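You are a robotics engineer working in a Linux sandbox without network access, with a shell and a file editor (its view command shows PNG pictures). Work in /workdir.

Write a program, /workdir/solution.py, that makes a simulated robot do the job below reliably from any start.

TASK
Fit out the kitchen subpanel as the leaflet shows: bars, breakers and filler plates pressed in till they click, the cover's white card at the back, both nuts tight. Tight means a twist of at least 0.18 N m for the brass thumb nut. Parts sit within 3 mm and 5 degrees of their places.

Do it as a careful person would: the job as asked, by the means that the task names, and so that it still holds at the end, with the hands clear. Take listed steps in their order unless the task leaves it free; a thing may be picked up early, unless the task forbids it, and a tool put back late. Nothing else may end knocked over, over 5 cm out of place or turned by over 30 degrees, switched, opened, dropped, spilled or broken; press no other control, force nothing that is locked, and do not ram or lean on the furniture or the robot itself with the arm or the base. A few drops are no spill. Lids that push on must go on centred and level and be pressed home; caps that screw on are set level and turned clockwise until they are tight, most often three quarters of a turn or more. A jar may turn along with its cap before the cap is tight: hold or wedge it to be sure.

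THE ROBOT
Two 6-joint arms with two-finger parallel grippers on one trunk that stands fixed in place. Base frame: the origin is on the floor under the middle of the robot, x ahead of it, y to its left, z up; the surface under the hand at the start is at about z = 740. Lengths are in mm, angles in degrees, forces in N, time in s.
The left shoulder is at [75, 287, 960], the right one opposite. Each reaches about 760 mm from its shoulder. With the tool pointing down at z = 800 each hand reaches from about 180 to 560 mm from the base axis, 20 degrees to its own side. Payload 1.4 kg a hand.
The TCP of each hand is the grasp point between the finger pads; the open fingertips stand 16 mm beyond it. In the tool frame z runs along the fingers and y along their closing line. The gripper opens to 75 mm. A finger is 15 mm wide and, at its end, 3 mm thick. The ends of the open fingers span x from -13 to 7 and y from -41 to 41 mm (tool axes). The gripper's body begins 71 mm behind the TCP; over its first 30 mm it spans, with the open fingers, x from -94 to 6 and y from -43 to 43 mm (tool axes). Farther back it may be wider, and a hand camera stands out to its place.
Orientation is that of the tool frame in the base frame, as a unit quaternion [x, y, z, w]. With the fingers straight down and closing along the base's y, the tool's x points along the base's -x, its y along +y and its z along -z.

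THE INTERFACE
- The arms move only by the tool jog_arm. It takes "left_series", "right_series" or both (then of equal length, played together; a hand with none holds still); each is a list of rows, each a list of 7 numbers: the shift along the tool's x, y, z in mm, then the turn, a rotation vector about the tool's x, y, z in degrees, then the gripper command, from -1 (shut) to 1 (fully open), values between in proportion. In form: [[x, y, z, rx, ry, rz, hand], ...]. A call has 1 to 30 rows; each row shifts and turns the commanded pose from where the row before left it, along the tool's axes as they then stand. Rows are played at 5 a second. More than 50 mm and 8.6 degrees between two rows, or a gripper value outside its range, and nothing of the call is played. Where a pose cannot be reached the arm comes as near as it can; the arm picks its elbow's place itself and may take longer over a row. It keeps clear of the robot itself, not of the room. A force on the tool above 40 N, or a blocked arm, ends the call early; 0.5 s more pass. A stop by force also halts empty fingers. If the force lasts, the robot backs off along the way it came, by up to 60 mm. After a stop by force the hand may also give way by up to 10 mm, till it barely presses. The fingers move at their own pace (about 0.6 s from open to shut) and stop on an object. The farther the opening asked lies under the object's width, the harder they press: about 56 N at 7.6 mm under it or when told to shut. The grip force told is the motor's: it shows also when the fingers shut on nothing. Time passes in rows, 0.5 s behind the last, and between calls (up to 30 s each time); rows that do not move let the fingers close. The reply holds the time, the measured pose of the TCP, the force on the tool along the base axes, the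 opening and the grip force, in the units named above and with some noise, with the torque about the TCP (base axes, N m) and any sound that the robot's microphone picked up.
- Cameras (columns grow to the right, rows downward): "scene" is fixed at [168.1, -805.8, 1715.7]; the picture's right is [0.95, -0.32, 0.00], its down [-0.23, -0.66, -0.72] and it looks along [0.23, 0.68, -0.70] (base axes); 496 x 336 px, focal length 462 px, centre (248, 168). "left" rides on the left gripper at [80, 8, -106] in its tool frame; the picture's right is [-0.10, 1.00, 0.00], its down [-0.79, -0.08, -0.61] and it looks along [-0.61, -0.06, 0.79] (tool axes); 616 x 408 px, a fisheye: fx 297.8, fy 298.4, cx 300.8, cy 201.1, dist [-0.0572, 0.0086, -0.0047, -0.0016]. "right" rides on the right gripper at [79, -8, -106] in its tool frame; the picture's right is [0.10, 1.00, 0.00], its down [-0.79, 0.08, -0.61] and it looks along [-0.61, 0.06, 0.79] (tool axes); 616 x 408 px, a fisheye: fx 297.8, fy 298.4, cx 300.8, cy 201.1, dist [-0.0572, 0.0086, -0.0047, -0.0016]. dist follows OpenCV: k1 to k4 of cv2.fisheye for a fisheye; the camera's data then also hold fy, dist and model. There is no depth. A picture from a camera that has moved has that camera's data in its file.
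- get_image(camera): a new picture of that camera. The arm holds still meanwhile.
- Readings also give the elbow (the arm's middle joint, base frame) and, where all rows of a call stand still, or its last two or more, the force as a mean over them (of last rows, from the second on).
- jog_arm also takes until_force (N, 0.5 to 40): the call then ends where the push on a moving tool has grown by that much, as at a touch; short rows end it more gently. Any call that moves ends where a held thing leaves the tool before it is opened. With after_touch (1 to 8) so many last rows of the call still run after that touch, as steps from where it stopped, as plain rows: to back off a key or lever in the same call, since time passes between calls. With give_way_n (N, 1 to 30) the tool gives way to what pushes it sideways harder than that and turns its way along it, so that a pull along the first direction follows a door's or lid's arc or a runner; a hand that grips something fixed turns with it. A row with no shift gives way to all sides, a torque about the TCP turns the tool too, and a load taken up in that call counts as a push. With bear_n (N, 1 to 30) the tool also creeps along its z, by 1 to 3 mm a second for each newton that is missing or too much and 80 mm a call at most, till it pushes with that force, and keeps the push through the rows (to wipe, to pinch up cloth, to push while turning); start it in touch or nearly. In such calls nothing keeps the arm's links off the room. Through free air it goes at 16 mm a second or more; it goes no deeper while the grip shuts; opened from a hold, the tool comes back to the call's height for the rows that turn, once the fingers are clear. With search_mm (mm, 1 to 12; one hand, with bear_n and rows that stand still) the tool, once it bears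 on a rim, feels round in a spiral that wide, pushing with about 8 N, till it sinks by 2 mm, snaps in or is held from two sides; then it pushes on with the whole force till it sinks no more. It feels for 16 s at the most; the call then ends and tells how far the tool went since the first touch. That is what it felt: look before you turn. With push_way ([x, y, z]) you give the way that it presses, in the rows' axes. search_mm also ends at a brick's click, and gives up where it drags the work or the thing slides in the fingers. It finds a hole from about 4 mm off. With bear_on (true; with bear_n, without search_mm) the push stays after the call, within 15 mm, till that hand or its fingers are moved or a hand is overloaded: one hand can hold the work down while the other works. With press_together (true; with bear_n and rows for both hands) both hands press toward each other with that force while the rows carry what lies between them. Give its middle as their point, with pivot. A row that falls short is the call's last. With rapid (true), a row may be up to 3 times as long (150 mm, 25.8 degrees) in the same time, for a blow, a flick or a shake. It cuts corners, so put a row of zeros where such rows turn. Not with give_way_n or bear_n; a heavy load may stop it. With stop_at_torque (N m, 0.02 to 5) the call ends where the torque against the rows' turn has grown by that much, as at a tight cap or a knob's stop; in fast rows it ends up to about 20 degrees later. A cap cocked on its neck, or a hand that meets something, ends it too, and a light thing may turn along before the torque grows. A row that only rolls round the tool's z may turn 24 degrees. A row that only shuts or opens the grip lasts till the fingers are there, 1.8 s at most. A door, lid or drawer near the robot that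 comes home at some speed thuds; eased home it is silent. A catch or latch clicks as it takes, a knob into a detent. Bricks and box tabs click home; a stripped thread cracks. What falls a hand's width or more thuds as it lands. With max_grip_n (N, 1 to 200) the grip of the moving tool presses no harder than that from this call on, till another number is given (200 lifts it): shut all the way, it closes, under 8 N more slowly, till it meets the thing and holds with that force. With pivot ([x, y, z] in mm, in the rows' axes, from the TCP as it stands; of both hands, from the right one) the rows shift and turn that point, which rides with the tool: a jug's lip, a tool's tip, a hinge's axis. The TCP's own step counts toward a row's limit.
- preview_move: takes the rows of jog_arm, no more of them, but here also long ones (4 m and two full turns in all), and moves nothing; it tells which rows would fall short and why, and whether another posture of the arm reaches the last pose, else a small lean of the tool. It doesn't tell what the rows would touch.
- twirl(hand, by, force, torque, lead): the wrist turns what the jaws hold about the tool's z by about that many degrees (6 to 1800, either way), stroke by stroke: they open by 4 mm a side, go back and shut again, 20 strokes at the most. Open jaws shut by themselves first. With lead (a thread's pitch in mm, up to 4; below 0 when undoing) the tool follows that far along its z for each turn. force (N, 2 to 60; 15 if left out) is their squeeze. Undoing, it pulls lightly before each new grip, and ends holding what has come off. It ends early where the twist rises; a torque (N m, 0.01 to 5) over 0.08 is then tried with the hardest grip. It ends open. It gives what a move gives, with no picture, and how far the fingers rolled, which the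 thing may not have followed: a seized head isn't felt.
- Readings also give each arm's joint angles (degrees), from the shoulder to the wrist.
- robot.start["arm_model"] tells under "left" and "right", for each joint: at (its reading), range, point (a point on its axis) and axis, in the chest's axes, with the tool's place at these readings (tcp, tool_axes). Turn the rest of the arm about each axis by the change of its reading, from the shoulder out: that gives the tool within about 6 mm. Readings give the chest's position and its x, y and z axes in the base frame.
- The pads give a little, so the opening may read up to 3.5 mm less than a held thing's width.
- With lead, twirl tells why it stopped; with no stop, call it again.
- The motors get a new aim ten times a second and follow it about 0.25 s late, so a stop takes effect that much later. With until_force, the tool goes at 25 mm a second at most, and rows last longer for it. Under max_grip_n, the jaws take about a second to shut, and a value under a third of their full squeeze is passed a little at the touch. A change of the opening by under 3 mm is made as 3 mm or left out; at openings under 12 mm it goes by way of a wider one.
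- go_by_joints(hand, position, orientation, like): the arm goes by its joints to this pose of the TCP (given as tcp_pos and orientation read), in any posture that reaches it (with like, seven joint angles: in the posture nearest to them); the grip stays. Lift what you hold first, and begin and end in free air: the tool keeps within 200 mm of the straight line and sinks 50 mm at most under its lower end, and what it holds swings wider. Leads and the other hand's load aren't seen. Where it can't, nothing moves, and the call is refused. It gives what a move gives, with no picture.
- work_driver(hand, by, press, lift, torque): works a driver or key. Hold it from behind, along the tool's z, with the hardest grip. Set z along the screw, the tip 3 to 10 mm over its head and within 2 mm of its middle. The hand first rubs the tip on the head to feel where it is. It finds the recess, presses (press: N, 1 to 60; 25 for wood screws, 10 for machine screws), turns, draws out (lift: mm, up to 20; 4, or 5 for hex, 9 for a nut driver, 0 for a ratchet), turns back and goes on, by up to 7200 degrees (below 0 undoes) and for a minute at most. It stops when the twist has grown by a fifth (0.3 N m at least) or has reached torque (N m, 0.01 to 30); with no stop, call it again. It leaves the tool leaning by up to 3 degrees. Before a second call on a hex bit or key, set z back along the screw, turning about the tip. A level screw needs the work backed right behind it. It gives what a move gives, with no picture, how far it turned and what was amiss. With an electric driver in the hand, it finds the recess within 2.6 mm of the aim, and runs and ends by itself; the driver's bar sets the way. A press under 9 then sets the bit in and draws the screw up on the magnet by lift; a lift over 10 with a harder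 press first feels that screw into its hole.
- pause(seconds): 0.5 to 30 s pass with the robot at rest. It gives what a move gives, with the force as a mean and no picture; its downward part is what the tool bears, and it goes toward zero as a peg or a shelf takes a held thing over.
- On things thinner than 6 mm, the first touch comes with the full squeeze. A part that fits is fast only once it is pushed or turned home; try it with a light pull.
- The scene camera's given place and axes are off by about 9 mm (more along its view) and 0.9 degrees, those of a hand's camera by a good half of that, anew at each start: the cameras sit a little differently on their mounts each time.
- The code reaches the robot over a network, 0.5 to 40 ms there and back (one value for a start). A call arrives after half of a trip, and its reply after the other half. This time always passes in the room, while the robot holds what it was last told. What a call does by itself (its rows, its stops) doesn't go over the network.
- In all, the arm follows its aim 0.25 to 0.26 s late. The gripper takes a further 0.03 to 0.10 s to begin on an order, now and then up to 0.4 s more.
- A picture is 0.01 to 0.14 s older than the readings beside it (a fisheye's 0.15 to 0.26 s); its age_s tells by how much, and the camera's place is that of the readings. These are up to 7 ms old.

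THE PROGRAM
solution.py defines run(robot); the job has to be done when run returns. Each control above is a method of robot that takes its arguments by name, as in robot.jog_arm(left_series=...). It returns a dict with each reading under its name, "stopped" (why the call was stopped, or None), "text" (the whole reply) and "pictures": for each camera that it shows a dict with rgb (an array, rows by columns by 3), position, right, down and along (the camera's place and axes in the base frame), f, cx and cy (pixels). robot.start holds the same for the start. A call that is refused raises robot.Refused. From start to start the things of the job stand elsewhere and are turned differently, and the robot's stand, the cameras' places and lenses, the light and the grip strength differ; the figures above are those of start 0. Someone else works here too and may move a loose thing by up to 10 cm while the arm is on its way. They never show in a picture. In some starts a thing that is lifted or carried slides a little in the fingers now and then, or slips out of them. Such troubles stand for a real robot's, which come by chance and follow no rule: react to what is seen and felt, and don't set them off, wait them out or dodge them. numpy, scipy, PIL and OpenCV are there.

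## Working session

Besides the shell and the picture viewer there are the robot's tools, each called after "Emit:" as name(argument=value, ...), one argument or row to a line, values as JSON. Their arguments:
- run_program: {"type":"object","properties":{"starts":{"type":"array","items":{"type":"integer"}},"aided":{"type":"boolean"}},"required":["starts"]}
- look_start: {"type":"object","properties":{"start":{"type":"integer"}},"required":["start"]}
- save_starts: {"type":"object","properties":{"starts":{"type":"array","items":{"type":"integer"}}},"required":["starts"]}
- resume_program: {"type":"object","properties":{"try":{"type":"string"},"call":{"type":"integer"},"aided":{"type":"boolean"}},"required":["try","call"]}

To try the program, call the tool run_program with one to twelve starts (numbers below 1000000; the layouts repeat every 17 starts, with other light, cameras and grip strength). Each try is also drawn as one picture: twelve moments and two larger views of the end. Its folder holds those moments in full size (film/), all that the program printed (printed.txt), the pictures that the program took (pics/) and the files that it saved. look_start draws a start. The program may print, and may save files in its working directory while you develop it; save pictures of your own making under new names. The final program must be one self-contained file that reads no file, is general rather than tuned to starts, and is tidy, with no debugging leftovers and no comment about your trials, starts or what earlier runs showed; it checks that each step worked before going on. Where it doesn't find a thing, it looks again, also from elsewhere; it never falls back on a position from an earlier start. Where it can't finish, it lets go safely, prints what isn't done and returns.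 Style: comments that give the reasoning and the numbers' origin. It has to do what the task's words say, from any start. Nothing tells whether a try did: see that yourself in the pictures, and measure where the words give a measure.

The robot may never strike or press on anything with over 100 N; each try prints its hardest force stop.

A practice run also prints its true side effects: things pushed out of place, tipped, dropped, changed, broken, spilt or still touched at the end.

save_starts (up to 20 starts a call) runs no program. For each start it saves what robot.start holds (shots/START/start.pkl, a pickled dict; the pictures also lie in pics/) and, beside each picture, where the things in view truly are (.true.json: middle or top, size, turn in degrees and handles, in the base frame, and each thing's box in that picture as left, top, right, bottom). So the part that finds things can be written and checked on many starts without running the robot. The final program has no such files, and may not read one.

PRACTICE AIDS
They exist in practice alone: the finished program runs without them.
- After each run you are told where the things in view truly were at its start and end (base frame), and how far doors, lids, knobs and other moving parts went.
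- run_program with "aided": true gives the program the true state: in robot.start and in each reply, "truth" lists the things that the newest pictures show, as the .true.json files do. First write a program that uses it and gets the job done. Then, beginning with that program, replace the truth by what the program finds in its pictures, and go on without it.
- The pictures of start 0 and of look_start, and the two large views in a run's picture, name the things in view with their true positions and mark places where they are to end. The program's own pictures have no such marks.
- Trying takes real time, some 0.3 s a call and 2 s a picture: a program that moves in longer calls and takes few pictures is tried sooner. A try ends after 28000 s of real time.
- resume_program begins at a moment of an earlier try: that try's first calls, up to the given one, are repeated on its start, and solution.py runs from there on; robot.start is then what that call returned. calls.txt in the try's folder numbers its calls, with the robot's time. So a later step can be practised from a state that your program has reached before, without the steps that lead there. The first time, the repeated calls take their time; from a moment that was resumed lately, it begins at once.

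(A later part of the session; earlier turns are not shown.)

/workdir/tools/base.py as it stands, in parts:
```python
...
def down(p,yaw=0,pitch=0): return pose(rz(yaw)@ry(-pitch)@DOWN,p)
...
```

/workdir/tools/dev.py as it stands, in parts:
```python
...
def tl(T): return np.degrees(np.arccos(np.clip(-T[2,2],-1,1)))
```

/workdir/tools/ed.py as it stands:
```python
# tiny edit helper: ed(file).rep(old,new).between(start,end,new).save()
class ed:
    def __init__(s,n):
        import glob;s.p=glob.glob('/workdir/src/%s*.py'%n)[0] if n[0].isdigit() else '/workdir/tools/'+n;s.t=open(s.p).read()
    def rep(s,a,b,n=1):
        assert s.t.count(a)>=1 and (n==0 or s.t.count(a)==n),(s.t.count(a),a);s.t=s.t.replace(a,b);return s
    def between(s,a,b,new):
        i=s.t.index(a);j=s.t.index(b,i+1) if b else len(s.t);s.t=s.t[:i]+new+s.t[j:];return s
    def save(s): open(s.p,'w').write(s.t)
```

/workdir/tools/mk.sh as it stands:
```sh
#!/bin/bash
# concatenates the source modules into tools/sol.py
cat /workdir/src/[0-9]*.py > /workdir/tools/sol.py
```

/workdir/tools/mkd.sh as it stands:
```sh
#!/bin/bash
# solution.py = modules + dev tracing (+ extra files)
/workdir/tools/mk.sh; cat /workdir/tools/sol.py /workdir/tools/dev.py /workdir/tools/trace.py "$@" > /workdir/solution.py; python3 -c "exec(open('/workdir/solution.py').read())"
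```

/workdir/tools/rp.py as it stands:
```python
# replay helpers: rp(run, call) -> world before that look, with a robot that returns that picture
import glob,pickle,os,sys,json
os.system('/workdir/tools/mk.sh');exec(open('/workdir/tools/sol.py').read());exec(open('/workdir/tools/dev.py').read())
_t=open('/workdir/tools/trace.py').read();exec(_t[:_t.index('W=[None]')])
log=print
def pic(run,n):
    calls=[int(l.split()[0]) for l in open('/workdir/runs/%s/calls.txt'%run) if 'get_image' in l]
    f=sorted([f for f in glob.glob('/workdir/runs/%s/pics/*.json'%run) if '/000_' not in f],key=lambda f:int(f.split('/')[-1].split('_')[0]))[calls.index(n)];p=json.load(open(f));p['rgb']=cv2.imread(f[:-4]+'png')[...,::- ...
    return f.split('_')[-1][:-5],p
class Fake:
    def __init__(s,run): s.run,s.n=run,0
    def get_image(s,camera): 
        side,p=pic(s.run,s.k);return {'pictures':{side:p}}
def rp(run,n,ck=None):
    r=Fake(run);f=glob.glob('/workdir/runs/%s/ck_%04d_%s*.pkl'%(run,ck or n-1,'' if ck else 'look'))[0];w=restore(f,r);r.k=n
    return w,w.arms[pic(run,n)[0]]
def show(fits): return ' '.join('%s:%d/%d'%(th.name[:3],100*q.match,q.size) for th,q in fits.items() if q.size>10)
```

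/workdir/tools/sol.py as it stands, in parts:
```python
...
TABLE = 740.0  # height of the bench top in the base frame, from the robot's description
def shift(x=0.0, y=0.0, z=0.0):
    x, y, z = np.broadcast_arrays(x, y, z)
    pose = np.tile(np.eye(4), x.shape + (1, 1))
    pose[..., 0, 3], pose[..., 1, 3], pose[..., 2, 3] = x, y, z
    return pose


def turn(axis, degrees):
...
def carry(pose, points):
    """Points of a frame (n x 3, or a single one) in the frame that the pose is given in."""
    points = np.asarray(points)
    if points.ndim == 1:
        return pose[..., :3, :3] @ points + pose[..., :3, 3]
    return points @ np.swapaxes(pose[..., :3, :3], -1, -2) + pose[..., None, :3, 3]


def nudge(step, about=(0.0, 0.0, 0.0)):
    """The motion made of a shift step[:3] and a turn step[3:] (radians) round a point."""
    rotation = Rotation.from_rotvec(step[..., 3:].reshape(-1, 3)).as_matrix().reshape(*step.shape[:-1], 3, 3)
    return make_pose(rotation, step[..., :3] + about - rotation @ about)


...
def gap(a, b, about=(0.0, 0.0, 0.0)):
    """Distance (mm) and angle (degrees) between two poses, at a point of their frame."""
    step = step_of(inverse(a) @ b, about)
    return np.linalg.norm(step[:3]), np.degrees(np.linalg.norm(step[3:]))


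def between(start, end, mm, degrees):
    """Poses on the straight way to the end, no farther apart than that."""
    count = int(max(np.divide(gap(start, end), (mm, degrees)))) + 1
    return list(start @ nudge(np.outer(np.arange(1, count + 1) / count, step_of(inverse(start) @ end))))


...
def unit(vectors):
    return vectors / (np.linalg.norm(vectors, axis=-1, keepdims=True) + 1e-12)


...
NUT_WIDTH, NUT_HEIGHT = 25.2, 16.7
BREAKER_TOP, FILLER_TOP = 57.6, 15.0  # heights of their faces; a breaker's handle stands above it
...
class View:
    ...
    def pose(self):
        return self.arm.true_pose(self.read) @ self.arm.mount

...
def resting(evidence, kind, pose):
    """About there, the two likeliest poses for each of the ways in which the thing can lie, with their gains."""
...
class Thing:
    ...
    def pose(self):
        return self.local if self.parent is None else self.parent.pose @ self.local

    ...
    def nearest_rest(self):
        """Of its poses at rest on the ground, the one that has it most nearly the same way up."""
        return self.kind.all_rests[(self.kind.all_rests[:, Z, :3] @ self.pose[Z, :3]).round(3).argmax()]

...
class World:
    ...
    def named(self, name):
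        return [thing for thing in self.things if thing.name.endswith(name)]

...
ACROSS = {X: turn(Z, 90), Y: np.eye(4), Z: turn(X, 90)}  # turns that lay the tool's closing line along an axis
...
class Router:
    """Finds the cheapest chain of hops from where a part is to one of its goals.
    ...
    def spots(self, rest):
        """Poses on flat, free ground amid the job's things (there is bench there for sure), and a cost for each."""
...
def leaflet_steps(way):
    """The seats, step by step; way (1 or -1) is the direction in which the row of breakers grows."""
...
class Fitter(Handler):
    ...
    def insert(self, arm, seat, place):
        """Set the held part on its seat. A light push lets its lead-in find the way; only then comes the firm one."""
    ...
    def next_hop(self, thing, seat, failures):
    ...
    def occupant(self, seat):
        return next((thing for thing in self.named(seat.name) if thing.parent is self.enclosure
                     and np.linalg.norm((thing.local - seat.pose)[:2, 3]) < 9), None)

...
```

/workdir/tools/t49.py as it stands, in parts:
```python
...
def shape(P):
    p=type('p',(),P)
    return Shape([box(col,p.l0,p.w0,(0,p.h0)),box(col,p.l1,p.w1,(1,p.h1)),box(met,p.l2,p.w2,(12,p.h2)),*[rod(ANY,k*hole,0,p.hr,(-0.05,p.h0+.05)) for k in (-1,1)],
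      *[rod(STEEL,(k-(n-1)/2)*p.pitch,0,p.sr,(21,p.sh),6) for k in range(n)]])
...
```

```bash
cd /workdir/tools; cat > /tmp/e.py <<'E'
import sys;sys.path.insert(0,'/workdir/tools')
from ed import ed
ed('80').rep("[(0, 0, 11)], (0, 2, 6), 0), (ACROSS[X]","[(0, 0, 11)], (-1.5, 0, 2, 6), 0), (ACROSS[X]").rep("[(0, 0, 11)], (2.5, 6), 0) for angle","[(0, 0, 11)], (0, 2.5, 6), 0) for angle").save()
E
python3 /tmp/e.py; cat > t77.py <<'E'
exec(open('rp.py').read())
w,arm=rp('033_start72',991)
steps=leaflet_steps(1)
def chain(th,seat):
    s=''
    for _ in range(5):
        t0=time.process_time();h=w.next_hop(th,seat,collections.Counter())
        if not h: return s+' NONE %.0fs'%(time.process_time()-t0)
        s+=' [%s fam%d tilt%.0f>%.0f skew%.0f up%.1f %.0fs]'%(h.arm.side[0],h.family,tl(th.pose@h.approach),tl(h.target@h.grasp),gap(h.grasp,h.approach)[1],h.target[2,2],time.process_time()-t0)
        if h.final: return s+' FINAL'
        th.local=h.target;r=th.nearest_rest();u=th.pose[:3,:3]@r[2,:3];ax=np.cross(u,(0,0,1))+1e-9;th.local=nudge(np.r_[0,0,0,unit(ax)*np.arcsin(np.linalg.norm(ax))],th.middle)@th.local;th.local=shift(z=carry(h.target,th.shape.corners)[:,2].min()-carry(th.local,th.shape.corners)[:,2].min())@th.local
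    return s
name,r,seat={'n':('nut',3,[s for s in steps[3] if not w.occupant(s)][0]),'f':('filler',2,steps[4][0])}[sys.argv[1]]
th=[t for t in w.named(name) if t.parent is None][0]
S=Router(w,th,collections.Counter()).spots(th.kind.rests[r])[0]
for p in [shift(595,-64,TABLE)@th.kind.rests[r],*S[:7]]:
    th.local=p;print(name,p[:3,3].round(),chain(th,seat),flush=True)
print(resource.getrusage(0).ru_maxrss/1024)
E
(python3 t77.py n > /tmp/a0 2>&1 &) ; sleep 2; time python3 t77.py f; sleep 20; cat /tmp/a0
```

```text
filler [595. -64. 755.]  NONE 4s
filler [ 541. -235.  763.]  [r fam0 tilt40>33 skew0 up-0.3 2s] [r fam0 tilt0>0 skew0 up0.0 2s] [r fam0 tilt40>50 skew0 up1.0 0s] [l fam0 tilt10>10 skew0 up1.0 0s] FINAL
filler [585. -15. 755.]  [r fam0 tilt40>33 skew0 up-0.3 2s] [r fam2 tilt10>10 skew0 up0.0 2s] [l fam0 tilt40>50 skew0 up1.0 1s] [l fam0 tilt10>10 skew0 up1.0 0s] FINAL
filler [ 560. -197.  763.]  [r fam0 tilt40>33 skew0 up-0.3 2s] [r fam0 tilt0>0 skew0 up0.0 2s] [r fam0 tilt40>50 skew0 up1.0 0s] [l fam0 tilt10>10 skew0 up1.0 0s] FINAL
filler [ 589. -305.  763.]  [r fam0 tilt40>33 skew0 up-0.3 2s] [r fam0 tilt50>40 skew0 up1.0 1s] [l fam0 tilt20>20 skew0 up1.0 0s] FINAL
filler [ 435. -221.  763.]  [r fam0 tilt40>33 skew0 up-0.3 2s] [r fam2 tilt0>0 skew0 up0.0 1s] [l fam0 tilt50>40 skew0 up1.0 0s] [l fam0 tilt10>10 skew0 up1.0 0s] FINAL
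filler [551. -42. 755.]  [r fam0 tilt40>33 skew0 up-0.3 2s] [r fam2 tilt10>10 skew0 up0.0 1s] [l fam0 tilt50>40 skew0 up1.0 0s] [l fam0 tilt10>10 skew0 up1.0 0s] FINAL
filler [390. -17. 755.]  [l fam0 tilt30>43 skew0 up-0.3 3s] [r fam2 tilt10>10 skew0 up0.0 1s] [l fam0 tilt50>40 skew0 up1.0 0s] [l fam0 tilt10>10 skew0 up1.0 0s] FINAL
314.7109375
nut [595. -64. 757.]  [r fam8 tilt40>33 skew0 up-0.3 8s] [r fam12 tilt20>20 skew0 up0.0 2s] [l fam8 tilt50>40 skew0 up1.0 2s] FINAL
nut [ 583. -321.  765.]  [r fam3 tilt30>44 skew0 up-0.3 8s] [r fam12 tilt0>0 skew0 up0.0 2s] [l fam4 tilt50>40 skew0 up1.0 1s] FINAL
nut [ 541. -235.  765.]  [r fam6 tilt20>53 skew0 up-0.3 7s] [r fam12 tilt10>10 skew0 up0.0 1s] [l fam6 tilt50>40 skew0 up1.0 1s] FINAL
nut [585. -15. 757.]  [r fam3 tilt40>35 skew0 up-0.3 7s] [r fam12 tilt30>30 skew0 up0.0 2s] [l fam4 tilt50>40 skew0 up1.0 1s] FINAL
real	0m32.279s
user	0m31.339s
sys	0m0.945s
```

```bash
pkill -f t77.py; cd /workdir/tools; cat > /tmp/e.py <<'E'
import sys;sys.path.insert(0,'/workdir/tools')
from ed import ed
ed('80').between('''    if name == "filler":
        return [(ACROSS[Y], 48.8''','''    # The cover hangs''','''    # Fillers and nuts also get a shallow grip, since nothing else lets the hand lean when they lie upside down.
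    if name == "filler":
        return [(ACROSS[Y], 48.8, [(0, 0, 11)], (0, 2, 6), 0), (ACROSS[X], 17.6, [(0, 0, 11)], (2, 6), 0),
                (ACROSS[Z], FILLER_TOP, [(0, 0, FILLER_TOP / 2)], (2, 6), 0.1),
                (ACROSS[Y], 48.8, [(0, 0, 11)], (-1.5,), 0.6)]
    if name == "nut":
        return [*[(turn(Z, angle), NUT_WIDTH, [(0, 0, 11)], (2.5, 6), 0) for angle in range(0, 180, 15)],
                (ACROSS[Z], NUT_HEIGHT, [(0, 0, NUT_HEIGHT / 2)], (6,), 0.1),
                *[(turn(Z, angle), NUT_WIDTH, [(0, 0, 11)], (0,), 0.6) for angle in range(0, 180, 15)]]
''').save()
E
python3 /tmp/e.py; ./mk.sh; awk 'length>120' sol.py; cp -r ../src ../src_bak8
(timeout 560 python3 t57.py 2 11 4 9 > /tmp/a0 2>&1 &) ; sleep 2; time timeout 560 python3 t57.py 033_start72 033_start74 12 15 > /tmp/a1 2>&1; cat /tmp/a0 /tmp/a1
```

```text
2 104s  | cover [9. 2. 0.] tilt 0/0
11 133s  | enclosure [-9.  1. -2.] tilt 0/0 | cover [-15.   2.   0.] tilt 0/0 | ground bar [ 5.  6. -1.] tilt 89/90
4 112s  | filler [ 2. -2.  1.] tilt 15/0
033_start72 110s 
033_start74 108s 
12 99s 
15 111s 
real	8m7.025s
user	7m8.204s
sys	0m0.481s
```

```bash
cd /workdir; top -bn1 | head -12; tools/mkd.sh; ls v/DRAW
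```

```text
top - 02:26:34 up 1 day,  2:20,  0 users,  load average: 3.07, 3.04, 2.55
Tasks: 80 total, 2 running, 78 sleep, 0 d-sleep, 0 stopped, 0 zombie
%Cpu(s):100.0 us,  0.0 sy,  0.0 ni,  0.0 id,  0.0 wa,  0.0 hi,  0.0 si,  0.0 st 
MiB Mem :   3984.7 total,   2852.7 free,    821.7 used,    600.5 buff/cache     
MiB Swap:      0.0 total,      0.0 free,      0.0 used.   3163.1 avail Mem 

  PID USER      PR  NI    VIRT    RES    SHR S  %CPU  %MEM     TIME+ COMMAND
15145 agent     20   0  880972 468176  51056 R 197.9  11.5   7:41.29 python3.13
    1 root      10 -10   68880  15184  10020 S   0.0   0.4   5:39.41 process_a+
    2 root      20   0       0      0      0 S   0.0   0.0   0:00.02 kthreadd
    3 root      20   0       0      0      0 S   0.0   0.0   0:00.00 pool_work+
    4 root       0 -20       0      0      0 I   0.0   0.0   0:00.00 kworker/R+
v/DRAW
```

Emit:
run_program(
  starts=[89,91,95,87,88,92,96,85,90,97],
  aided=true,
)

```text
start 89: the program ran to its end; ended at 1661 s after 968 calls; force stops 0; side effects: none; picture: runs/034_start89/film.png
truly, at the start (base frame, mm): subpanel enclosure middle [471.0, 130.0, 775.0], turned 8.0 degrees; subpanel cover middle [487.0, 421.0, 753.0], turned 11.0 degrees; black double breaker middle [324.0, -109.0, 765.0], turned 179.0 degrees; red single breaker middle [495.0, -59.0, 753.0], turned 89.0 degrees; red single breaker middle [393.0, -252.0, 782.0], turned -91.0 degrees; yellow single breaker middle [504.0, -226.0, 782.0], turned -91.0 degrees; blue single breaker middle [394.0, -197.0, 782.0], turned -91.0 degrees; green single breaker middle [504.0, -173.0, 782.0], turned -91.0 degrees; blue single breaker middle [393.0, -307.0, 782.0], turned -91.0 degrees; white neutral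 bar middle [579.0, -173.0, 761.0], turned -91.0 degrees; green ground bar middle [653.0, -250.0, 755.0], turned -115.0 degrees; white filler plate middle [495.0, -273.0, 756.0], turned -91.0 degrees; white filler plate middle [495.0, -323.0, 756.0], turned -91.0 degrees; brass thumb nut middle [571.0, -314.0, 757.0], turned -91.0 degrees; brass thumb nut middle [637.0, -31.0, 748.0], turned 71.0 degrees; breaker carrier middle [489.0, -218.0, 748.0], turned -91.0 degrees
truly, at the end (base frame, mm): subpanel enclosure middle [471.0, 130.0, 775.0], turned 8.0 degrees; subpanel cover middle [472.0, 130.0, 808.0], turned 8.0 degrees; black double breaker middle [396.0, 120.0, 782.0], turned 7.0 degrees; red single breaker middle [424.0, 124.0, 782.0], turned 8.0 degrees; red single breaker middle [443.0, 127.0, 782.0], turned 8.0 degrees; yellow single breaker middle [462.0, 129.0, 782.0], turned 7.0 degrees; blue single breaker middle [499.0, 134.0, 782.0], turned 6.0 degrees; green single breaker middle [518.0, 136.0, 782.0], turned 7.0 degrees; blue single breaker middle [537.0, 139.0, 782.0], turned 7.0 degrees; white filler plate middle [481.0, 131.0, 799.0], turned 7.0 degrees; white filler plate middle [557.0, 141.0, 799.0], turned -173.0 degrees; brass thumb nut middle [572.0, 224.0, 805.0], turned 121.0 degrees; brass thumb nut middle [370.0, 36.0, 805.0], turned 42.0 degrees; breaker carrier middle [489.0, -218.0, 748.0], turned -91.0 degrees
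The subpanel is fitted out.

start 91: the program ran to its end; ended at 1210 s after 664 calls; force stops 0; side effects: none; picture: runs/034_start91/film.png
truly, at the start (base frame, mm): subpanel enclosure middle [366.0, 122.0, 775.0], turned -85.0 degrees; subpanel cover middle [438.0, 499.0, 753.0], turned -78.0 degrees; black double breaker middle [295.0, -77.0, 782.0], turned -90.0 degrees; red single breaker middle [405.0, -67.0, 782.0], turned -90.0 degrees; red single breaker middle [295.0, -200.0, 782.0], turned -90.0 degrees; yellow single breaker middle [405.0, -173.0, 782.0], turned -90.0 degrees; blue single breaker middle [295.0, -145.0, 782.0], turned -90.0 degrees; green single breaker middle [405.0, -120.0, 782.0], turned -90.0 degrees; blue single breaker middle [295.0, -255.0, 782.0], turned -90.0 degrees; white neutral bar middle [480.0, -118.0, 761.0], turned -90.0 degrees; green ground bar middle [578.0, -203.0, 748.0], turned 96.0 degrees; white filler plate middle [375.0, -222.0, 756.0], turned -176.0 degrees; white filler plate middle [397.0, -270.0, 756.0], turned -90.0 degrees; brass thumb nut middle [451.0, -257.0, 757.0], turned -23.0 degrees; brass thumb nut middle [527.0, -20.0, 753.0], turned 177.0 degrees; breaker carrier middle [390.0, -165.0, 748.0], turned -90.0 degrees
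truly, at the end (base frame, mm): subpanel enclosure middle [366.0, 122.0, 775.0], turned -85.0 degrees; subpanel cover middle [366.0, 122.0, 808.0], turned -85.0 degrees; black double breaker middle [359.0, 198.0, 782.0], turned -85.0 degrees; red single breaker middle [362.0, 170.0, 781.0], turned -85.0 degrees; red single breaker middle [363.0, 151.0, 781.0], turned -85.0 degrees; yellow single breaker middle [365.0, 132.0, 781.0], turned -85.0 degrees; blue single breaker middle [368.0, 94.0, 781.0], turned -86.0 degrees; green single breaker middle [370.0, 75.0, 781.0], turned -86.0 degrees; blue single breaker middle [372.0, 56.0, 782.0], turned -85.0 degrees; white filler plate middle [367.0, 112.0, 799.0], turned -85.0 degrees; white filler plate middle [373.0, 37.0, 799.0], turned 94.0 degrees; brass thumb nut middle [455.0, 18.0, 805.0], turned -162.0 degrees; brass thumb nut middle [277.0, 227.0, 805.0], turned -11.0 degrees; breaker carrier middle [390.0, -165.0, 748.0], turned -90.0 degrees
Setback: the nut slipped out of the fingers
Setback: the nut isn't where it was
The subpanel is fitted out.

start 95: the program ran to its end; ended at 1208 s after 692 calls; force stops 0; side effects: none; picture: runs/034_start95/film.png
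truly, at the start (base frame, mm): subpanel enclosure middle [441.0, 292.0, 775.0], turned 24.0 degrees; subpanel cover middle [464.0, 626.0, 753.0], turned 97.0 degrees; black double breaker middle [345.0, 73.0, 782.0], turned -90.0 degrees; red single breaker middle [455.0, 83.0, 782.0], turned -90.0 degrees; red single breaker middle [345.0, -50.0, 782.0], turned -90.0 degrees; yellow single breaker middle [455.0, -23.0, 782.0], turned -90.0 degrees; blue single breaker middle [345.0, 5.0, 782.0], turned -90.0 degrees; green single breaker middle [455.0, 30.0, 782.0], turned -90.0 degrees; blue single breaker middle [345.0, -105.0, 782.0], turned -90.0 degrees; white neutral bar middle [530.0, 32.0, 761.0], turned -90.0 degrees; green ground bar middle [632.0, -57.0, 751.0], turned 52.0 degrees; white filler plate middle [447.0, -70.0, 756.0], turned -90.0 degrees; white filler plate middle [464.0, -125.0, 756.0], turned -99.0 degrees; brass thumb nut middle [523.0, -110.0, 757.0], turned -90.0 degrees; brass thumb nut middle [613.0, 112.0, 748.0], turned -174.0 degrees; breaker carrier middle [440.0, -15.0, 748.0], turned -90.0 degrees
truly, at the end (base frame, mm): subpanel enclosure middle [441.0, 292.0, 775.0], turned 24.0 degrees; subpanel cover middle [443.0, 292.0, 808.0], turned 24.0 degrees; black double breaker middle [372.0, 262.0, 782.0], turned 24.0 degrees; red single breaker middle [398.0, 273.0, 782.0], turned 23.0 degrees; red single breaker middle [415.0, 281.0, 782.0], turned 23.0 degrees; yellow single breaker middle [433.0, 288.0, 782.0], turned 23.0 degrees; blue single breaker middle [468.0, 304.0, 782.0], turned 24.0 degrees; green single breaker middle [485.0, 311.0, 782.0], turned 23.0 degrees; blue single breaker middle [502.0, 319.0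, 782.0], turned 23.0 degrees; white filler plate middle [451.0, 296.0, 799.0], turned 24.0 degrees; white filler plate middle [521.0, 326.0, 799.0], turned -157.0 degrees; brass thumb nut middle [512.0, 410.0, 805.0], turned -8.0 degrees; brass thumb nut middle [371.0, 174.0, 805.0], turned -109.0 degrees
The subpanel is fitted out.

start 87: the program ran to its end; ended at 1582 s after 942 calls; force stops 0; side effects: none; picture: runs/034_start87/film.png
truly, at the start (base frame, mm): subpanel enclosure middle [364.0, 197.0, 775.0], turned -120.0 degrees; subpanel cover middle [369.0, 555.0, 753.0], turned 75.0 degrees; black double breaker middle [292.0, -32.0, 782.0], turned -89.0 degrees; red single breaker middle [402.0, -20.0, 782.0], turned -89.0 degrees; red single breaker middle [295.0, -155.0, 782.0], turned -89.0 degrees; yellow single breaker middle [404.0, -125.0, 782.0], turned -89.0 degrees; blue single breaker middle [210.0, -90.0, 753.0], turned -179.0 degrees; green single breaker middle [403.0, -72.0, 782.0], turned -89.0 degrees; blue single breaker middle [296.0, -210.0, 782.0], turned -89.0 degrees; white neutral bar middle [478.0, -69.0, 761.0], turned -89.0 degrees; green ground bar middle [520.0, -175.0, 761.0], turned -89.0 degrees; white filler plate middle [397.0, -173.0, 756.0], turned -89.0 degrees; white filler plate middle [398.0, -223.0, 756.0], turned -89.0 degrees; brass thumb nut middle [474.0, -211.0, 757.0], turned -89.0 degrees; brass thumb nut middle [517.0, -7.0, 757.0], turned 57.0 degrees; breaker carrier middle [389.0, -118.0, 748.0], turned -89.0 degrees
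truly, at the end (base frame, mm): subpanel enclosure middle [364.0, 197.0, 775.0], turned -120.0 degrees; subpanel cover middle [365.0, 197.0, 808.0], turned -120.0 degrees; black double breaker middle [402.0, 263.0, 782.0], turned -119.0 degrees; red single breaker middle [378.0, 222.0, 782.0], turned -120.0 degrees; red single breaker middle [388.0, 238.0, 782.0], turned -120.0 degrees; yellow single breaker middle [369.0, 205.0, 782.0], turned -120.0 degrees; blue single breaker middle [331.0, 139.0, 782.0], turned -121.0 degrees; green single breaker middle [340.0, 156.0, 782.0], turned -120.0 degrees; blue single breaker middle [350.0, 172.0, 782.0], turned -120.0 degrees; white filler plate middle [360.0, 189.0, 799.0], turned -120.0 degrees; white filler plate middle [322.0, 123.0, 799.0], turned -121.0 degrees; brass thumb nut middle [377.0, 60.0, 805.0], turned -68.0 degrees; brass thumb nut middle [351.0, 334.0, 805.0], turned 132.0 degrees; breaker carrier middle [389.0, -118.0, 748.0], turned -89.0 degrees
Setback: it doesn't go home
Setback: it doesn't go home
Setback: the ground bar isn't where it was
The subpanel is fitted out.

start 88: the program ran to its end; ended at 3452 s after 1801 calls; force stops 0; side effects: none; picture: runs/034_start88/film.png
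truly, at the start (base frame, mm): subpanel enclosure middle [484.0, 159.0, 775.0], turned -163.0 degrees; subpanel cover middle [493.0, 462.0, 753.0], turned 94.0 degrees; black double breaker middle [395.0, -127.0, 782.0], turned -90.0 degrees; red single breaker middle [484.0, -42.0, 749.0], turned -54.0 degrees; red single breaker middle [395.0, -250.0, 782.0], turned -90.0 degrees; yellow single breaker middle [505.0, -223.0, 782.0], turned -90.0 degrees; blue single breaker middle [395.0, -195.0, 782.0], turned -90.0 degrees; green single breaker middle [505.0, -170.0, 782.0], turned -90.0 degrees; blue single breaker middle [395.0, -305.0, 782.0], turned -90.0 degrees; white neutral bar middle [580.0, -168.0, 761.0], turned -90.0 degrees; green ground bar middle [676.0, -286.0, 748.0], turned -62.0 degrees; white filler plate middle [497.0, -270.0, 756.0], turned -90.0 degrees; white filler plate middle [497.0, -320.0, 756.0], turned -90.0 degrees; brass thumb nut middle [600.0, -285.0, 757.0], turned 58.0 degrees; brass thumb nut middle [623.0, -80.0, 752.0], turned -91.0 degrees; breaker carrier middle [490.0, -215.0, 748.0], turned -90.0 degrees
truly, at the end (base frame, mm): subpanel enclosure middle [485.0, 159.0, 775.0], turned -163.0 degrees; subpanel cover middle [484.0, 158.0, 808.0], turned -163.0 degrees; black double breaker middle [557.0, 180.0, 782.0], turned -163.0 degrees; red single breaker middle [512.0, 167.0, 782.0], turned -163.0 degrees; red single breaker middle [530.0, 172.0, 782.0], turned -163.0 degrees; yellow single breaker middle [494.0, 161.0, 782.0], turned -163.0 degrees; blue single breaker middle [421.0, 139.0, 782.0], turned -163.0 degrees; green single breaker middle [439.0, 145.0, 782.0], turned -163.0 degrees; blue single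 breaker middle [457.0, 150.0, 782.0], turned -163.0 degrees; white filler plate middle [497.0, -270.0, 756.0], turned -90.0 degrees; white filler plate middle [497.0, -320.0, 756.0], turned -90.0 degrees; brass thumb nut middle [400.0, 50.0, 805.0], turned 82.0 degrees; brass thumb nut middle [568.0, 268.0, 805.0], turned -156.0 degrees; subpanel leaflet middle [800.0, 131.0, 873.0], turned -87.0 degrees; breaker carrier middle [490.0, -215.0, 748.0], turned -90.0 degrees
Setback: the ground bar slipped out of the fingers
Setback: the nut slipped out of the fingers
Setback: the nut doesn't get tight
Setback: the nut doesn't get tight
Setback: the nut doesn't get tight
Setback: the nut doesn't get tight
Setback: the nut doesn't get tight

start 92: the program ran to its end; ended at 1718 s after 1038 calls; force stops 0; side effects: none; picture: runs/034_start92/film.png
truly, at the start (base frame, mm): subpanel enclosure middle [520.0, 284.0, 775.0], turned 7.0 degrees; subpanel cover middle [483.0, 610.0, 753.0], turned -32.0 degrees; black double breaker middle [329.0, 48.0, 768.0], turned 161.0 degrees; red single breaker middle [422.0, 87.0, 754.0], turned 90.0 degrees; red single breaker middle [395.0, -100.0, 782.0], turned -90.0 degrees; yellow single breaker middle [505.0, -73.0, 782.0], turned -90.0 degrees; blue single breaker middle [395.0, -45.0, 782.0], turned -90.0 degrees; green single breaker middle [505.0, -20.0, 782.0], turned -90.0 degrees; blue single breaker middle [395.0, -155.0, 782.0], turned -90.0 degrees; white neutral bar middle [580.0, -18.0, 761.0], turned -90.0 degrees; green ground bar middle [648.0, -97.0, 757.0], turned -115.0 degrees; white filler plate middle [474.0, -122.0, 756.0], turned 100.0 degrees; white filler plate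 middle [497.0, -170.0, 756.0], turned -90.0 degrees; brass thumb nut middle [565.0, -148.0, 757.0], turned -46.0 degrees; brass thumb nut middle [646.0, 75.0, 753.0], turned -16.0 degrees; breaker carrier middle [490.0, -65.0, 748.0], turned -90.0 degrees
truly, at the end (base frame, mm): subpanel enclosure middle [520.0, 284.0, 775.0], turned 7.0 degrees; subpanel cover middle [521.0, 284.0, 808.0], turned 7.0 degrees; black double breaker middle [445.0, 275.0, 782.0], turned 7.0 degrees; red single breaker middle [473.0, 278.0, 782.0], turned 6.0 degrees; red single breaker middle [492.0, 281.0, 782.0], turned 7.0 degrees; yellow single breaker middle [511.0, 283.0, 782.0], turned 6.0 degrees; blue single breaker middle [548.0, 288.0, 782.0], turned 7.0 degrees; green single breaker middle [567.0, 290.0, 782.0], turned 6.0 degrees; blue single breaker middle [586.0, 292.0, 782.0], turned 7.0 degrees; white filler plate middle [531.0, 285.0, 799.0], turned -173.0 degrees; white filler plate middle [606.0, 294.0, 799.0], turned -173.0 degrees; brass thumb nut middle [622.0, 377.0, 805.0], turned 24.0 degrees; brass thumb nut middle [419.0, 191.0, 805.0], turned -22.0 degrees
Setback: no way to bring a ground bar to its place
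Setback: the ground bar isn't where it was
Setback: the ground bar isn't where it was
Setback: the ground bar isn't where it was
Setback: no way to bring a ground bar to its place
The subpanel is fitted out.

start 96: the program ran to its end; ended at 1641 s after 967 calls; force stops 0; side effects: none; picture: runs/034_start96/film.png
truly, at the start (base frame, mm): subpanel enclosure middle [424.0, 195.0, 775.0], turned -91.0 degrees; subpanel cover middle [458.0, 480.0, 753.0], turned -4.0 degrees; black double breaker middle [345.0, -27.0, 782.0], turned -90.0 degrees; red single breaker middle [419.0, 28.0, 773.0], turned -100.0 degrees; red single breaker middle [345.0, -150.0, 782.0], turned -90.0 degrees; yellow single breaker middle [455.0, -123.0, 782.0], turned -90.0 degrees; blue single breaker middle [284.0, -90.0, 758.0], turned 180.0 degrees; green single breaker middle [455.0, -70.0, 782.0], turned -90.0 degrees; blue single breaker middle [345.0, -205.0, 782.0], turned -90.0 degrees; white neutral bar middle [530.0, -68.0, 761.0], turned -90.0 degrees; green ground bar middle [611.0, -194.0, 755.0], turned -178.0 degrees; white filler plate middle [447.0, -170.0, 756.0], turned -90.0 degrees; white filler plate middle [447.0, -220.0, 756.0], turned -90.0 degrees; brass thumb nut middle [523.0, -210.0, 757.0], turned -90.0 degrees; brass thumb nut middle [573.0, -30.0, 757.0], turned -90.0 degrees; breaker carrier middle [440.0, -115.0, 748.0], turned -90.0 degrees
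truly, at the end (base frame, mm): subpanel enclosure middle [425.0, 193.0, 775.0], turned -90.0 degrees; subpanel cover middle [425.0, 193.0, 808.0], turned -91.0 degrees; black double breaker middle [425.0, 269.0, 782.0], turned -91.0 degrees; red single breaker middle [425.0, 241.0, 782.0], turned -91.0 degrees; red single breaker middle [425.0, 222.0, 782.0], turned -91.0 degrees; yellow single breaker middle [425.0, 203.0, 782.0], turned -91.0 degrees; blue single breaker middle [424.0, 165.0, 782.0], turned -91.0 degrees; green single breaker middle [424.0, 146.0, 782.0], turned -92.0 degrees; blue single breaker middle [424.0, 127.0, 782.0], turned -90.0 degrees; white filler plate middle [425.0, 183.0, 799.0], turned 91.0 degrees; white filler plate middle [424.0, 107.0, 799.0], turned 88.0 degrees; brass thumb nut middle [504.0, 81.0, 805.0], turned -25.0 degrees; brass thumb nut middle [345.0, 306.0, 805.0], turned 1.0 degrees; breaker carrier middle [440.0, -115.0, 748.0], turned -90.0 degrees
Setback: the filler slipped out of the fingers
Setback: it doesn't go home
Setback: it doesn't go home
The subpanel is fitted out.

start 85: the program ran to its end; ended at 1928 s after 1081 calls; force stops 0; side effects: none; picture: runs/034_start85/film.png
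truly, at the start (base frame, mm): subpanel enclosure middle [463.0, 160.0, 775.0], turned -96.0 degrees; subpanel cover middle [539.0, 494.0, 753.0], turned 90.0 degrees; black double breaker middle [361.0, -59.0, 782.0], turned -7.0 degrees; red single breaker middle [448.0, -66.0, 782.0], turned 87.0 degrees; red single breaker middle [404.0, -184.0, 782.0], turned -91.0 degrees; yellow single breaker middle [515.0, -160.0, 782.0], turned -91.0 degrees; blue single breaker middle [405.0, -129.0, 782.0], turned -91.0 degrees; green single breaker middle [516.0, -107.0, 782.0], turned -91.0 degrees; blue single breaker middle [403.0, -239.0, 782.0], turned -91.0 degrees; white neutral bar middle [591.0, -107.0, 761.0], turned -91.0 degrees; green ground bar middle [628.0, -214.0, 761.0], turned -91.0 degrees; white filler plate middle [505.0, -207.0, 756.0], turned -91.0 degrees; white filler plate middle [504.0, -257.0, 756.0], turned -91.0 degrees; brass thumb nut middle [580.0, -249.0, 757.0], turned -91.0 degrees; brass thumb nut middle [691.0, 27.0, 748.0], turned -166.0 degrees
truly, at the end (base frame, mm): subpanel enclosure middle [463.0, 160.0, 775.0], turned -96.0 degrees; subpanel cover middle [464.0, 161.0, 808.0], turned -96.0 degrees; black double breaker middle [471.0, 236.0, 782.0], turned -96.0 degrees; red single breaker middle [468.0, 207.0, 782.0], turned -96.0 degrees; red single breaker middle [466.0, 188.0, 782.0], turned -96.0 degrees; yellow single breaker middle [464.0, 169.0, 782.0], turned -96.0 degrees; blue single breaker middle [461.0, 132.0, 782.0], turned -96.0 degrees; green single breaker middle [459.0, 113.0, 782.0], turned -97.0 degrees; blue single breaker middle [457.0, 94.0, 782.0], turned -96.0 degrees; white filler plate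 middle [463.0, 151.0, 799.0], turned -96.0 degrees; white filler plate middle [504.0, -257.0, 756.0], turned -91.0 degrees; brass thumb nut middle [531.0, 40.0, 805.0], turned -41.0 degrees; brass thumb nut middle [396.0, 280.0, 805.0], turned 63.0 degrees; breaker carrier middle [500.0, -152.0, 748.0], turned -91.0 degrees
Setback: no way to bring a neutral bar to its place
Setback: the fingers closed to 0 mm on the neutral bar, not 12
Setback: the neutral bar isn't where it was
Setback: the yellow breaker slipped out of the fingers
Setback: the blue breaker slipped out of the fingers
Setback: the cover slipped out of the fingers
Setback: the nut slipped out of the fingers
Setback: the hand didn't get down
Setback: no way to bring a filler to its place
Setback: no way to bring a filler to its place
Setback: no way to bring a filler to its place
Setback: no way to bring a filler to its place
Setback: no way to bring a filler to its place
Setback: no way to bring a filler to its place
Setback: no way to bring a filler to its place
Setback: no way to bring a filler to its place
Setback: no way to bring a filler to its place
Setback: no way to bring a filler to its place
Setback: no way to bring a filler to its place
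Setback: no way to bring a filler to its place
Setback: no way to bring a filler to its place
Setback: no way to bring a filler to its place
Setback: no way to bring a filler to its place
Setback: no way to bring a filler to its place
Setback: no way to bring a filler to its place
Setback: no way to bring a filler to its place
Not done: filler

start 90: the program ran to its end; ended at 1409 s after 844 calls; force stops 0; side effects: none; picture: runs/034_start90/film.png
truly, at the start (base frame, mm): subpanel enclosure middle [364.0, 141.0, 775.0], turned -82.0 degrees; subpanel cover middle [406.0, 430.0, 753.0], turned -176.0 degrees; black double breaker middle [295.0, -77.0, 782.0], turned -90.0 degrees; red single breaker middle [405.0, -67.0, 782.0], turned -90.0 degrees; red single breaker middle [295.0, -200.0, 782.0], turned -90.0 degrees; yellow single breaker middle [405.0, -173.0, 782.0], turned -90.0 degrees; blue single breaker middle [295.0, -145.0, 782.0], turned -90.0 degrees; green single breaker middle [405.0, -120.0, 782.0], turned -90.0 degrees; blue single breaker middle [295.0, -255.0, 782.0], turned -90.0 degrees; white neutral bar middle [480.0, -118.0, 761.0], turned -90.0 degrees; green ground bar middle [555.0, -204.0, 755.0], turned -63.0 degrees; white filler plate middle [397.0, -220.0, 756.0], turned -90.0 degrees; white filler plate middle [397.0, -270.0, 756.0], turned -90.0 degrees; brass thumb nut middle [474.0, -241.0, 757.0], turned -116.0 degrees; brass thumb nut middle [540.0, -18.0, 748.0], turned -45.0 degrees; breaker carrier middle [390.0, -165.0, 748.0], turned -90.0 degrees
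truly, at the end (base frame, mm): subpanel enclosure middle [364.0, 141.0, 775.0], turned -82.0 degrees; subpanel cover middle [364.0, 142.0, 808.0], turned -82.0 degrees; black double breaker middle [353.0, 216.0, 782.0], turned -81.0 degrees; red single breaker middle [357.0, 188.0, 782.0], turned -81.0 degrees; red single breaker middle [360.0, 169.0, 782.0], turned -82.0 degrees; yellow single breaker middle [363.0, 151.0, 782.0], turned -82.0 degrees; blue single breaker middle [368.0, 113.0, 782.0], turned -82.0 degrees; green single breaker middle [371.0, 94.0, 782.0], turned -82.0 degrees; blue single breaker middle [374.0, 75.0, 782.0], turned -82.0 degrees; white filler plate middle [366.0, 133.0, 799.0], turned -82.0 degrees; white filler plate middle [377.0, 57.0, 799.0], turned -82.0 degrees; brass thumb nut middle [459.0, 42.0, 805.0], turned -69.0 degrees; brass thumb nut middle [269.0, 240.0, 805.0], turned 55.0 degrees; breaker carrier middle [390.0, -165.0, 748.0], turned -90.0 degrees
The subpanel is fitted out.

start 97: the program ran to its end; ended at 1464 s after 817 calls; force stops 0; side effects: none; picture: runs/034_start97/film.png
truly, at the start (base frame, mm): subpanel enclosure middle [460.0, 303.0, 775.0], turned 95.0 degrees; subpanel cover middle [454.0, 630.0, 753.0], turned 168.0 degrees; black double breaker middle [279.0, 108.0, 767.0], turned 180.0 degrees; red single breaker middle [455.0, 83.0, 782.0], turned -90.0 degrees; red single breaker middle [345.0, -50.0, 782.0], turned -90.0 degrees; yellow single breaker middle [455.0, -23.0, 782.0], turned -90.0 degrees; blue single breaker middle [345.0, 5.0, 782.0], turned -90.0 degrees; green single breaker middle [455.0, 30.0, 782.0], turned -90.0 degrees; blue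 single breaker middle [345.0, -105.0, 782.0], turned -90.0 degrees; white neutral bar middle [530.0, 32.0, 761.0], turned -90.0 degrees; green ground bar middle [622.0, -48.0, 753.0], turned -33.0 degrees; white filler plate middle [447.0, -70.0, 756.0], turned -90.0 degrees; white filler plate middle [471.0, -119.0, 756.0], turned 54.0 degrees; brass thumb nut middle [523.0, -110.0, 757.0], turned -90.0 degrees; brass thumb nut middle [573.0, 70.0, 757.0], turned -90.0 degrees; breaker carrier middle [440.0, -15.0, 748.0], turned -90.0 degrees
truly, at the end (base frame, mm): subpanel enclosure middle [460.0, 297.0, 775.0], turned 96.0 degrees; subpanel cover middle [461.0, 296.0, 808.0], turned 96.0 degrees; black double breaker middle [469.0, 222.0, 782.0], turned 97.0 degrees; red single breaker middle [464.0, 269.0, 782.0], turned 96.0 degrees; red single breaker middle [466.0, 250.0, 782.0], turned 97.0 degrees; yellow single breaker middle [462.0, 288.0, 782.0], turned 97.0 degrees; blue single breaker middle [453.0, 363.0, 782.0], turned 96.0 degrees; green single breaker middle [455.0, 344.0, 782.0], turned 96.0 degrees; blue single breaker middle [457.0, 326.0, 782.0], turned 96.0 degrees; white filler plate middle [460.0, 306.0, 799.0], turned 96.0 degrees; white filler plate middle [452.0, 381.0, 799.0], turned 97.0 degrees; brass thumb nut middle [369.0, 400.0, 805.0], turned -113.0 degrees; brass thumb nut middle [552.0, 195.0, 805.0], turned -83.0 degrees
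Setback: the ground bar slipped out of the fingers
Setback: it doesn't go home
The subpanel is fitted out.
```

```bash
cd /workdir; grep -v "^    look" runs/034_start88/log.txt | sed -n '/INSTALL nut/,$p' | cut -c1-200 | head -120
```

```text
INSTALL nut [600 t925 c205] 357MB
  plan 1.2s nut [632. -93. 751.] yaw95 tilt53 right fam11 tilt29>30 skew0 [437. -61. 747.] up0.6
  take [600 t925 c207]
    down [ 1.3  1.1 -1.5 -0.5  0.2 -0.1] [-1. -1.  2.]
  took True w25.5/25.2 [ 0.2 -0.2  2.8  0.  -1.3  0. ]
  plan 0.7s nut [627. -93. 846.] yaw90 tilt54 right fam-1 tilt29>31 skew0 [420. -73. 747.] up0.6
  set_down [612 t946 c210]
    down [ 1.   1.3 -0.7 -0.1  0.3 -0.1] [-0.  0.  2.]
  lies nut [417. -68. 752.] yaw134 tilt53 [-0.2 -0.6 -0.3 -1.9  0.2  1.5]
 RECOVER [628 t966 c213] ['nut']
  plan 0.0s nut [417. -69. 752.] yaw135 tilt53 left fam0 tilt33>20 skew0 FINAL
  take [634 t976 c216]
    down [ 0.4 -0.1  0.7  0.   0.2 -0. ] [-1.  0.  0.]
      ! 644 stopped in row 7 (left hand): the held thing left the tool; the commanded pose is now the measured one 
 SETBACK [645 t1000 c217] the nut slipped out of the fingers
 RECOVER [646 t1001 c217] ['nut']
   choose True nut [416. -94. 751.] yaw-152 tilt44
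  plan 0.1s nut [416. -94. 751.] yaw-152 tilt44 left fam15 tilt30>20 skew0 FINAL
  take [653 t1016 c222]
  took False w38.8/25.2 False
  plan 0.0s nut [416. -95. 752.] yaw-165 tilt52 left fam2 tilt29>30 skew0 FINAL
  take [656 t1030 c224]
    down [-0.1  0.9 -1.1 -0.1  0.  -0.2] [-0.  1. -0.]
  took True w24.8/25.2 [ 1.  -0.   1.5  0.  -0.5  0. ]
  plan 0.0s nut [417. -94. 851.] yaw-167 tilt52 left fam-1 tilt29>30 skew0 FINAL
  insert [665 t1042 c226] tilt30
    follow nut
    follow nut
 RECOVER [814 t1181 c260] ['nut']
    follow nut
    follow nut
    follow nut
  plan 0.0s nut [576. 254. 810.] yaw-52 tilt2 left fam10 tilt8>10 skew0 FINAL
  take [820 t1192 c262]
    follow nut
    down [-0.4  1.1  4.  -0.3 -0.1 -0.1] [ 2.  0. -1.]
    follow nut
  took True w25.5/25.2 [-1.6 -0.   7.  -0.1  2.4 -0. ]
  plan 0.0s nut [578. 258. 845.] yaw-56 tilt1 left fam-1 tilt8>8 skew0 FINAL
  insert [831 t1205 c265] tilt8
 RECOVER [855 t1233 c269] ['nut']
    follow nut
    follow nut
    follow nut
  plan 0.0s nut [576. 253. 810.] yaw88 tilt2 left fam1 tilt10>10 skew0 FINAL
  take [861 t1243 c271]
    follow nut
    down [-0.4 -0.5  0.9 -0.   0.1 -0.1] [1. 1. 0.]
    follow nut
  took True w25.2/25.2 [-2.7  0.1  5.  -0.1  0.4  0. ]
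  plan 0.0s nut [578. 258. 849.] yaw87 tilt1 left fam-1 tilt10>10 skew0 FINAL
  insert [870 t1255 c274] tilt10
  stroke left 23 tilt20 z19.7
    down [-0.   0.4  1.5 -0.3 -0.1 -0. ] [-2.  0. -0.]
    turned True h5.5 left 0 off [ 0.8 -1.8 -0.8] [ 3. -1. -0.] Tz0.02 25.2
    turned True h5.0 left 1 off [0.4 0.4 0.1] [-3.  0.  1.] Tz0.01 24.5
    turned True h4.6 left 1 off [1.4 0.1 0.4] [-1.  1.  1.] Tz-0.01 24.5
    turned True h4.1 left 1 off [ 0.7  0.2 -1. ] [-0.  1.  1.] Tz0.00 25.2
    turned True h3.7 left 1 off [ 1.1 -0.4  1.2] [ 5. -0.  3.] Tz0.01 24.1
    turned True h3.2 left 0 off [ 1.  -0.1 -0.2] [-1. -0. -0.] Tz-0.01 25.2
    turned True h2.7 left 1 off [1.2 0.  1.7] [-3.  1.  0.] Tz0.02 24.5
    turned True h2.3 left 1 off [0.3 0.6 0.5] [-2.  0.  0.] Tz0.01 25.2
    turned True h1.8 left 1 off [0.3 1.5 2.6] [-2. -0. -0.] Tz0.02 24.5
    turned True h1.4 left 0 off [0.2 0.2 1. ] [-2. -0. -1.] Tz0.02 25.2
    turned True h0.9 left 1 off [1.3 1.1 0.9] [ 6. -0.  2.] Tz0.00 24.5
    turned True h0.5 left 1 off [-0.2  1.8 -0.4] [ 3. -1. -1.] Tz0.05 25.2
    turned True h0.0 left 1 off [-0.   0.6 -1.5] [-2. -1. -0.] Tz-0.01 24.5
    turned True h0.0 left 1 off [0.5 1.7 1.2] [-3.  0.  1.] Tz0.01 25.2
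    turned True h0.0 left 1 off [-0.   2.6  0.7] [-2.  0. -0.] Tz0.04 24.5
    turned True h0.0 left 1 off [ 0.7  0.7 -0.5] [-4.  1.  0.] Tz0.05 25.2
    turned True h0.0 left 1 off [0.5 0.5 0.9] [-3. -0.  1.] Tz0.02 24.5
    turned True h0.0 left 1 off [ 0.7  0.9 -0.8] [ 4. -0. -1.] Tz-0.03 25.2
    turned True h0.0 left 1 off [0.3 1.7 1.1] [-2. -1. -1.] Tz-0.01 24.8
    turned True h0.0 left 1 off [0.4 2.  0.4] [-3.  1. -1.] Tz0.00 25.2
    turned True h0.0 left 1 off [1.  1.5 0.3] [ 7.  0. -0.] Tz-0.01 24.8
    turned True h0.0 left 1 off [ 0.5  1.4 -0.5] [-2. -0. -1.] Tz0.01 24.8
    turned True h0.0 left 1 off [ 0.6  0.8 -1.2] [0. 1. 1.] Tz0.00 24.8
    turned True h0.0 left 1 off [ 0.7  1.2 -0.3] [ 2. -0.  1.] Tz-0.01 24.8
    turned True h0.0 left 1 off [ 0.2  2.  -1.2] [-1.  0.  0.] Tz-0.01 24.8
 SETBACK [1039 t1645 c296] the nut doesn't get tight
  stroke left 22 tilt20 z19.7
    down [ 0.2 -0.1  1.   0.1 -0.2  0.1] [2. 0. 0.]
    turned True h-4.9 left 1 off [0.3 1.1 2.8] [ 0.  1. -0.] Tz0.00 24.8
    turned True h-4.9 left 1 off [0.4 1.4 0.6] [-2. -1. -0.] Tz0.02 25.2
    turned True h-4.9 left 1 off [-0.   1.   0.5] [-2. -1. -1.] Tz-0.01 25.2
    turned True h-4.9 left 1 off [0.4 1.4 0.8] [-2. -1. -0.] Tz0.01 24.5
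    turned True h-4.9 left 1 off [0.2 2.2 0.1] [-2.  1. -0.] Tz0.01 24.8
    turned True h-4.9 left 1 off [0.  2.1 0.2] [-1.  0.  0.] Tz0.05 24.8
    turned True h-4.9 left 1 off [-0.1  1.8  1.2] [-2.  1. -0.] Tz0.03 25.2
    turned True h-4.9 left 1 off [ 0.1  1.2 -0.3] [ 0.  0. -0.] Tz-0.01 25.2
    turned True h-4.9 left 0 off [-0.2  1.7  0.7] [-3. -0. -0.] Tz0.04 24.8
    turned True h-4.9 left 1 off [0.6 1.2 1.2] [-0.  0.  0.] Tz0.02 24.8
    turned True h-4.9 left 1 off [0.3 1.2 0.3] [-2.  0.  0.] Tz0.02 25.2
    turned True h-5.0 left 1 off [0.1 1.8 1.2] [-2.  0. -1.] Tz0.02 25.2
    turned True h-4.9 left 1 off [ 0.5  1.4 -0.3] [-3. -0.  0.] Tz0.07 24.8
    turned True h-5.0 left 1 off [ 0.8  1.6 -0.8] [-3.  0.  1.] Tz-0.01 24.5
    turned True h-5.0 left 1 off [0.4 0.9 0.1] [-3.  1.  0.] Tz-0.02 24.8
    turned True h-5.0 left 1 off [ 0.4  1.7 -0.1] [-1. -0.  0.] Tz0.03 25.2
    turned True h-5.0 left 1 off [0.5 1.7 0.5] [ 7. -0.  1.] Tz-0.03 25.2
    turned True h-5.0 left 1 off [0.1 2.8 0.9] [-2. -0.  0.] Tz-0.03 24.8
    turned True h-5.0 left 1 off [ 0.3  1.9 -0.8] [ 5.  1. -1.] Tz-0.04 24.5
    turned True h-5.1 left 1 off [0.4 3.1 0.2] [ 1.  0. -1.] Tz0.01 24.8
    turned True h-5.1 left 1 off [ 0.2  2.3 -0.8] [-3.  1. -1.] Tz0.03 24.8
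    turned True h-5.1 left 1 off [ 0.1  2.5 -1.1] [-3.  0. -1.] Tz0.02 25.2
    turned True h-5.1 left 1 off [-0.1  0.5  1.5] [-10.  -0.  -1.] Tz0.03 25.2
    turned True h-5.1 left 1 off [0.2 1.6 0. ] [-2.  0.  0.] Tz0.00 24.8
    turned True h-5.1 left 1 off [0.2 1.2 2.5] [-3.  1. -0.] Tz0.03 24.5
    turned True h-5.1 left 1 off [0.6 0.9 1.3] [-1. -1. -0.] Tz-0.04 24.8
 SETBACK [1201 t2019 c315] the nut doesn't get tight
  stroke left 22 tilt20 z19.7
    down [-0.6 -0.2 -0.1  0.1 -0.1  0.3] [0. 0. 0.]
    turned True h-4.9 left 1 off [ 0.4  0.6 -0.2] [-1. -1.  0.] Tz-0.03 25.2
    turned True h-4.9 left 1 off [ 0.6  1.3 -0. ] [ 1. -0.  1.] Tz-0.02 24.8
    turned True h-4.9 left 1 off [1.  1.1 0.2] [-3.  0. -1.] Tz0.02 24.5
    turned True h-5.0 left 1 off [1.  1.  0.3] [-2. -0.  0.] Tz-0.02 24.8
    turned True h-5.0 left 1 off [0.7 1.4 0.4] [-2.  0. -0.] Tz0.02 25.2
    turned True h-5.0 left 1 off [0.4 0.1 0.7] [-1. -0. -1.] Tz0.05 24.8
    turned True h-5.0 left 1 off [1.2 1.1 0.8] [4. 1. 0.] Tz0.03 24.5
    turned True h-5.0 left 1 off [0.9 2.  0.4] [-3. -0. -0.] Tz0.01 24.8
    turned True h-5.0 left 1 off [0.6 0.9 0.6] [-0. -1.  0.] Tz0.04 24.8
```

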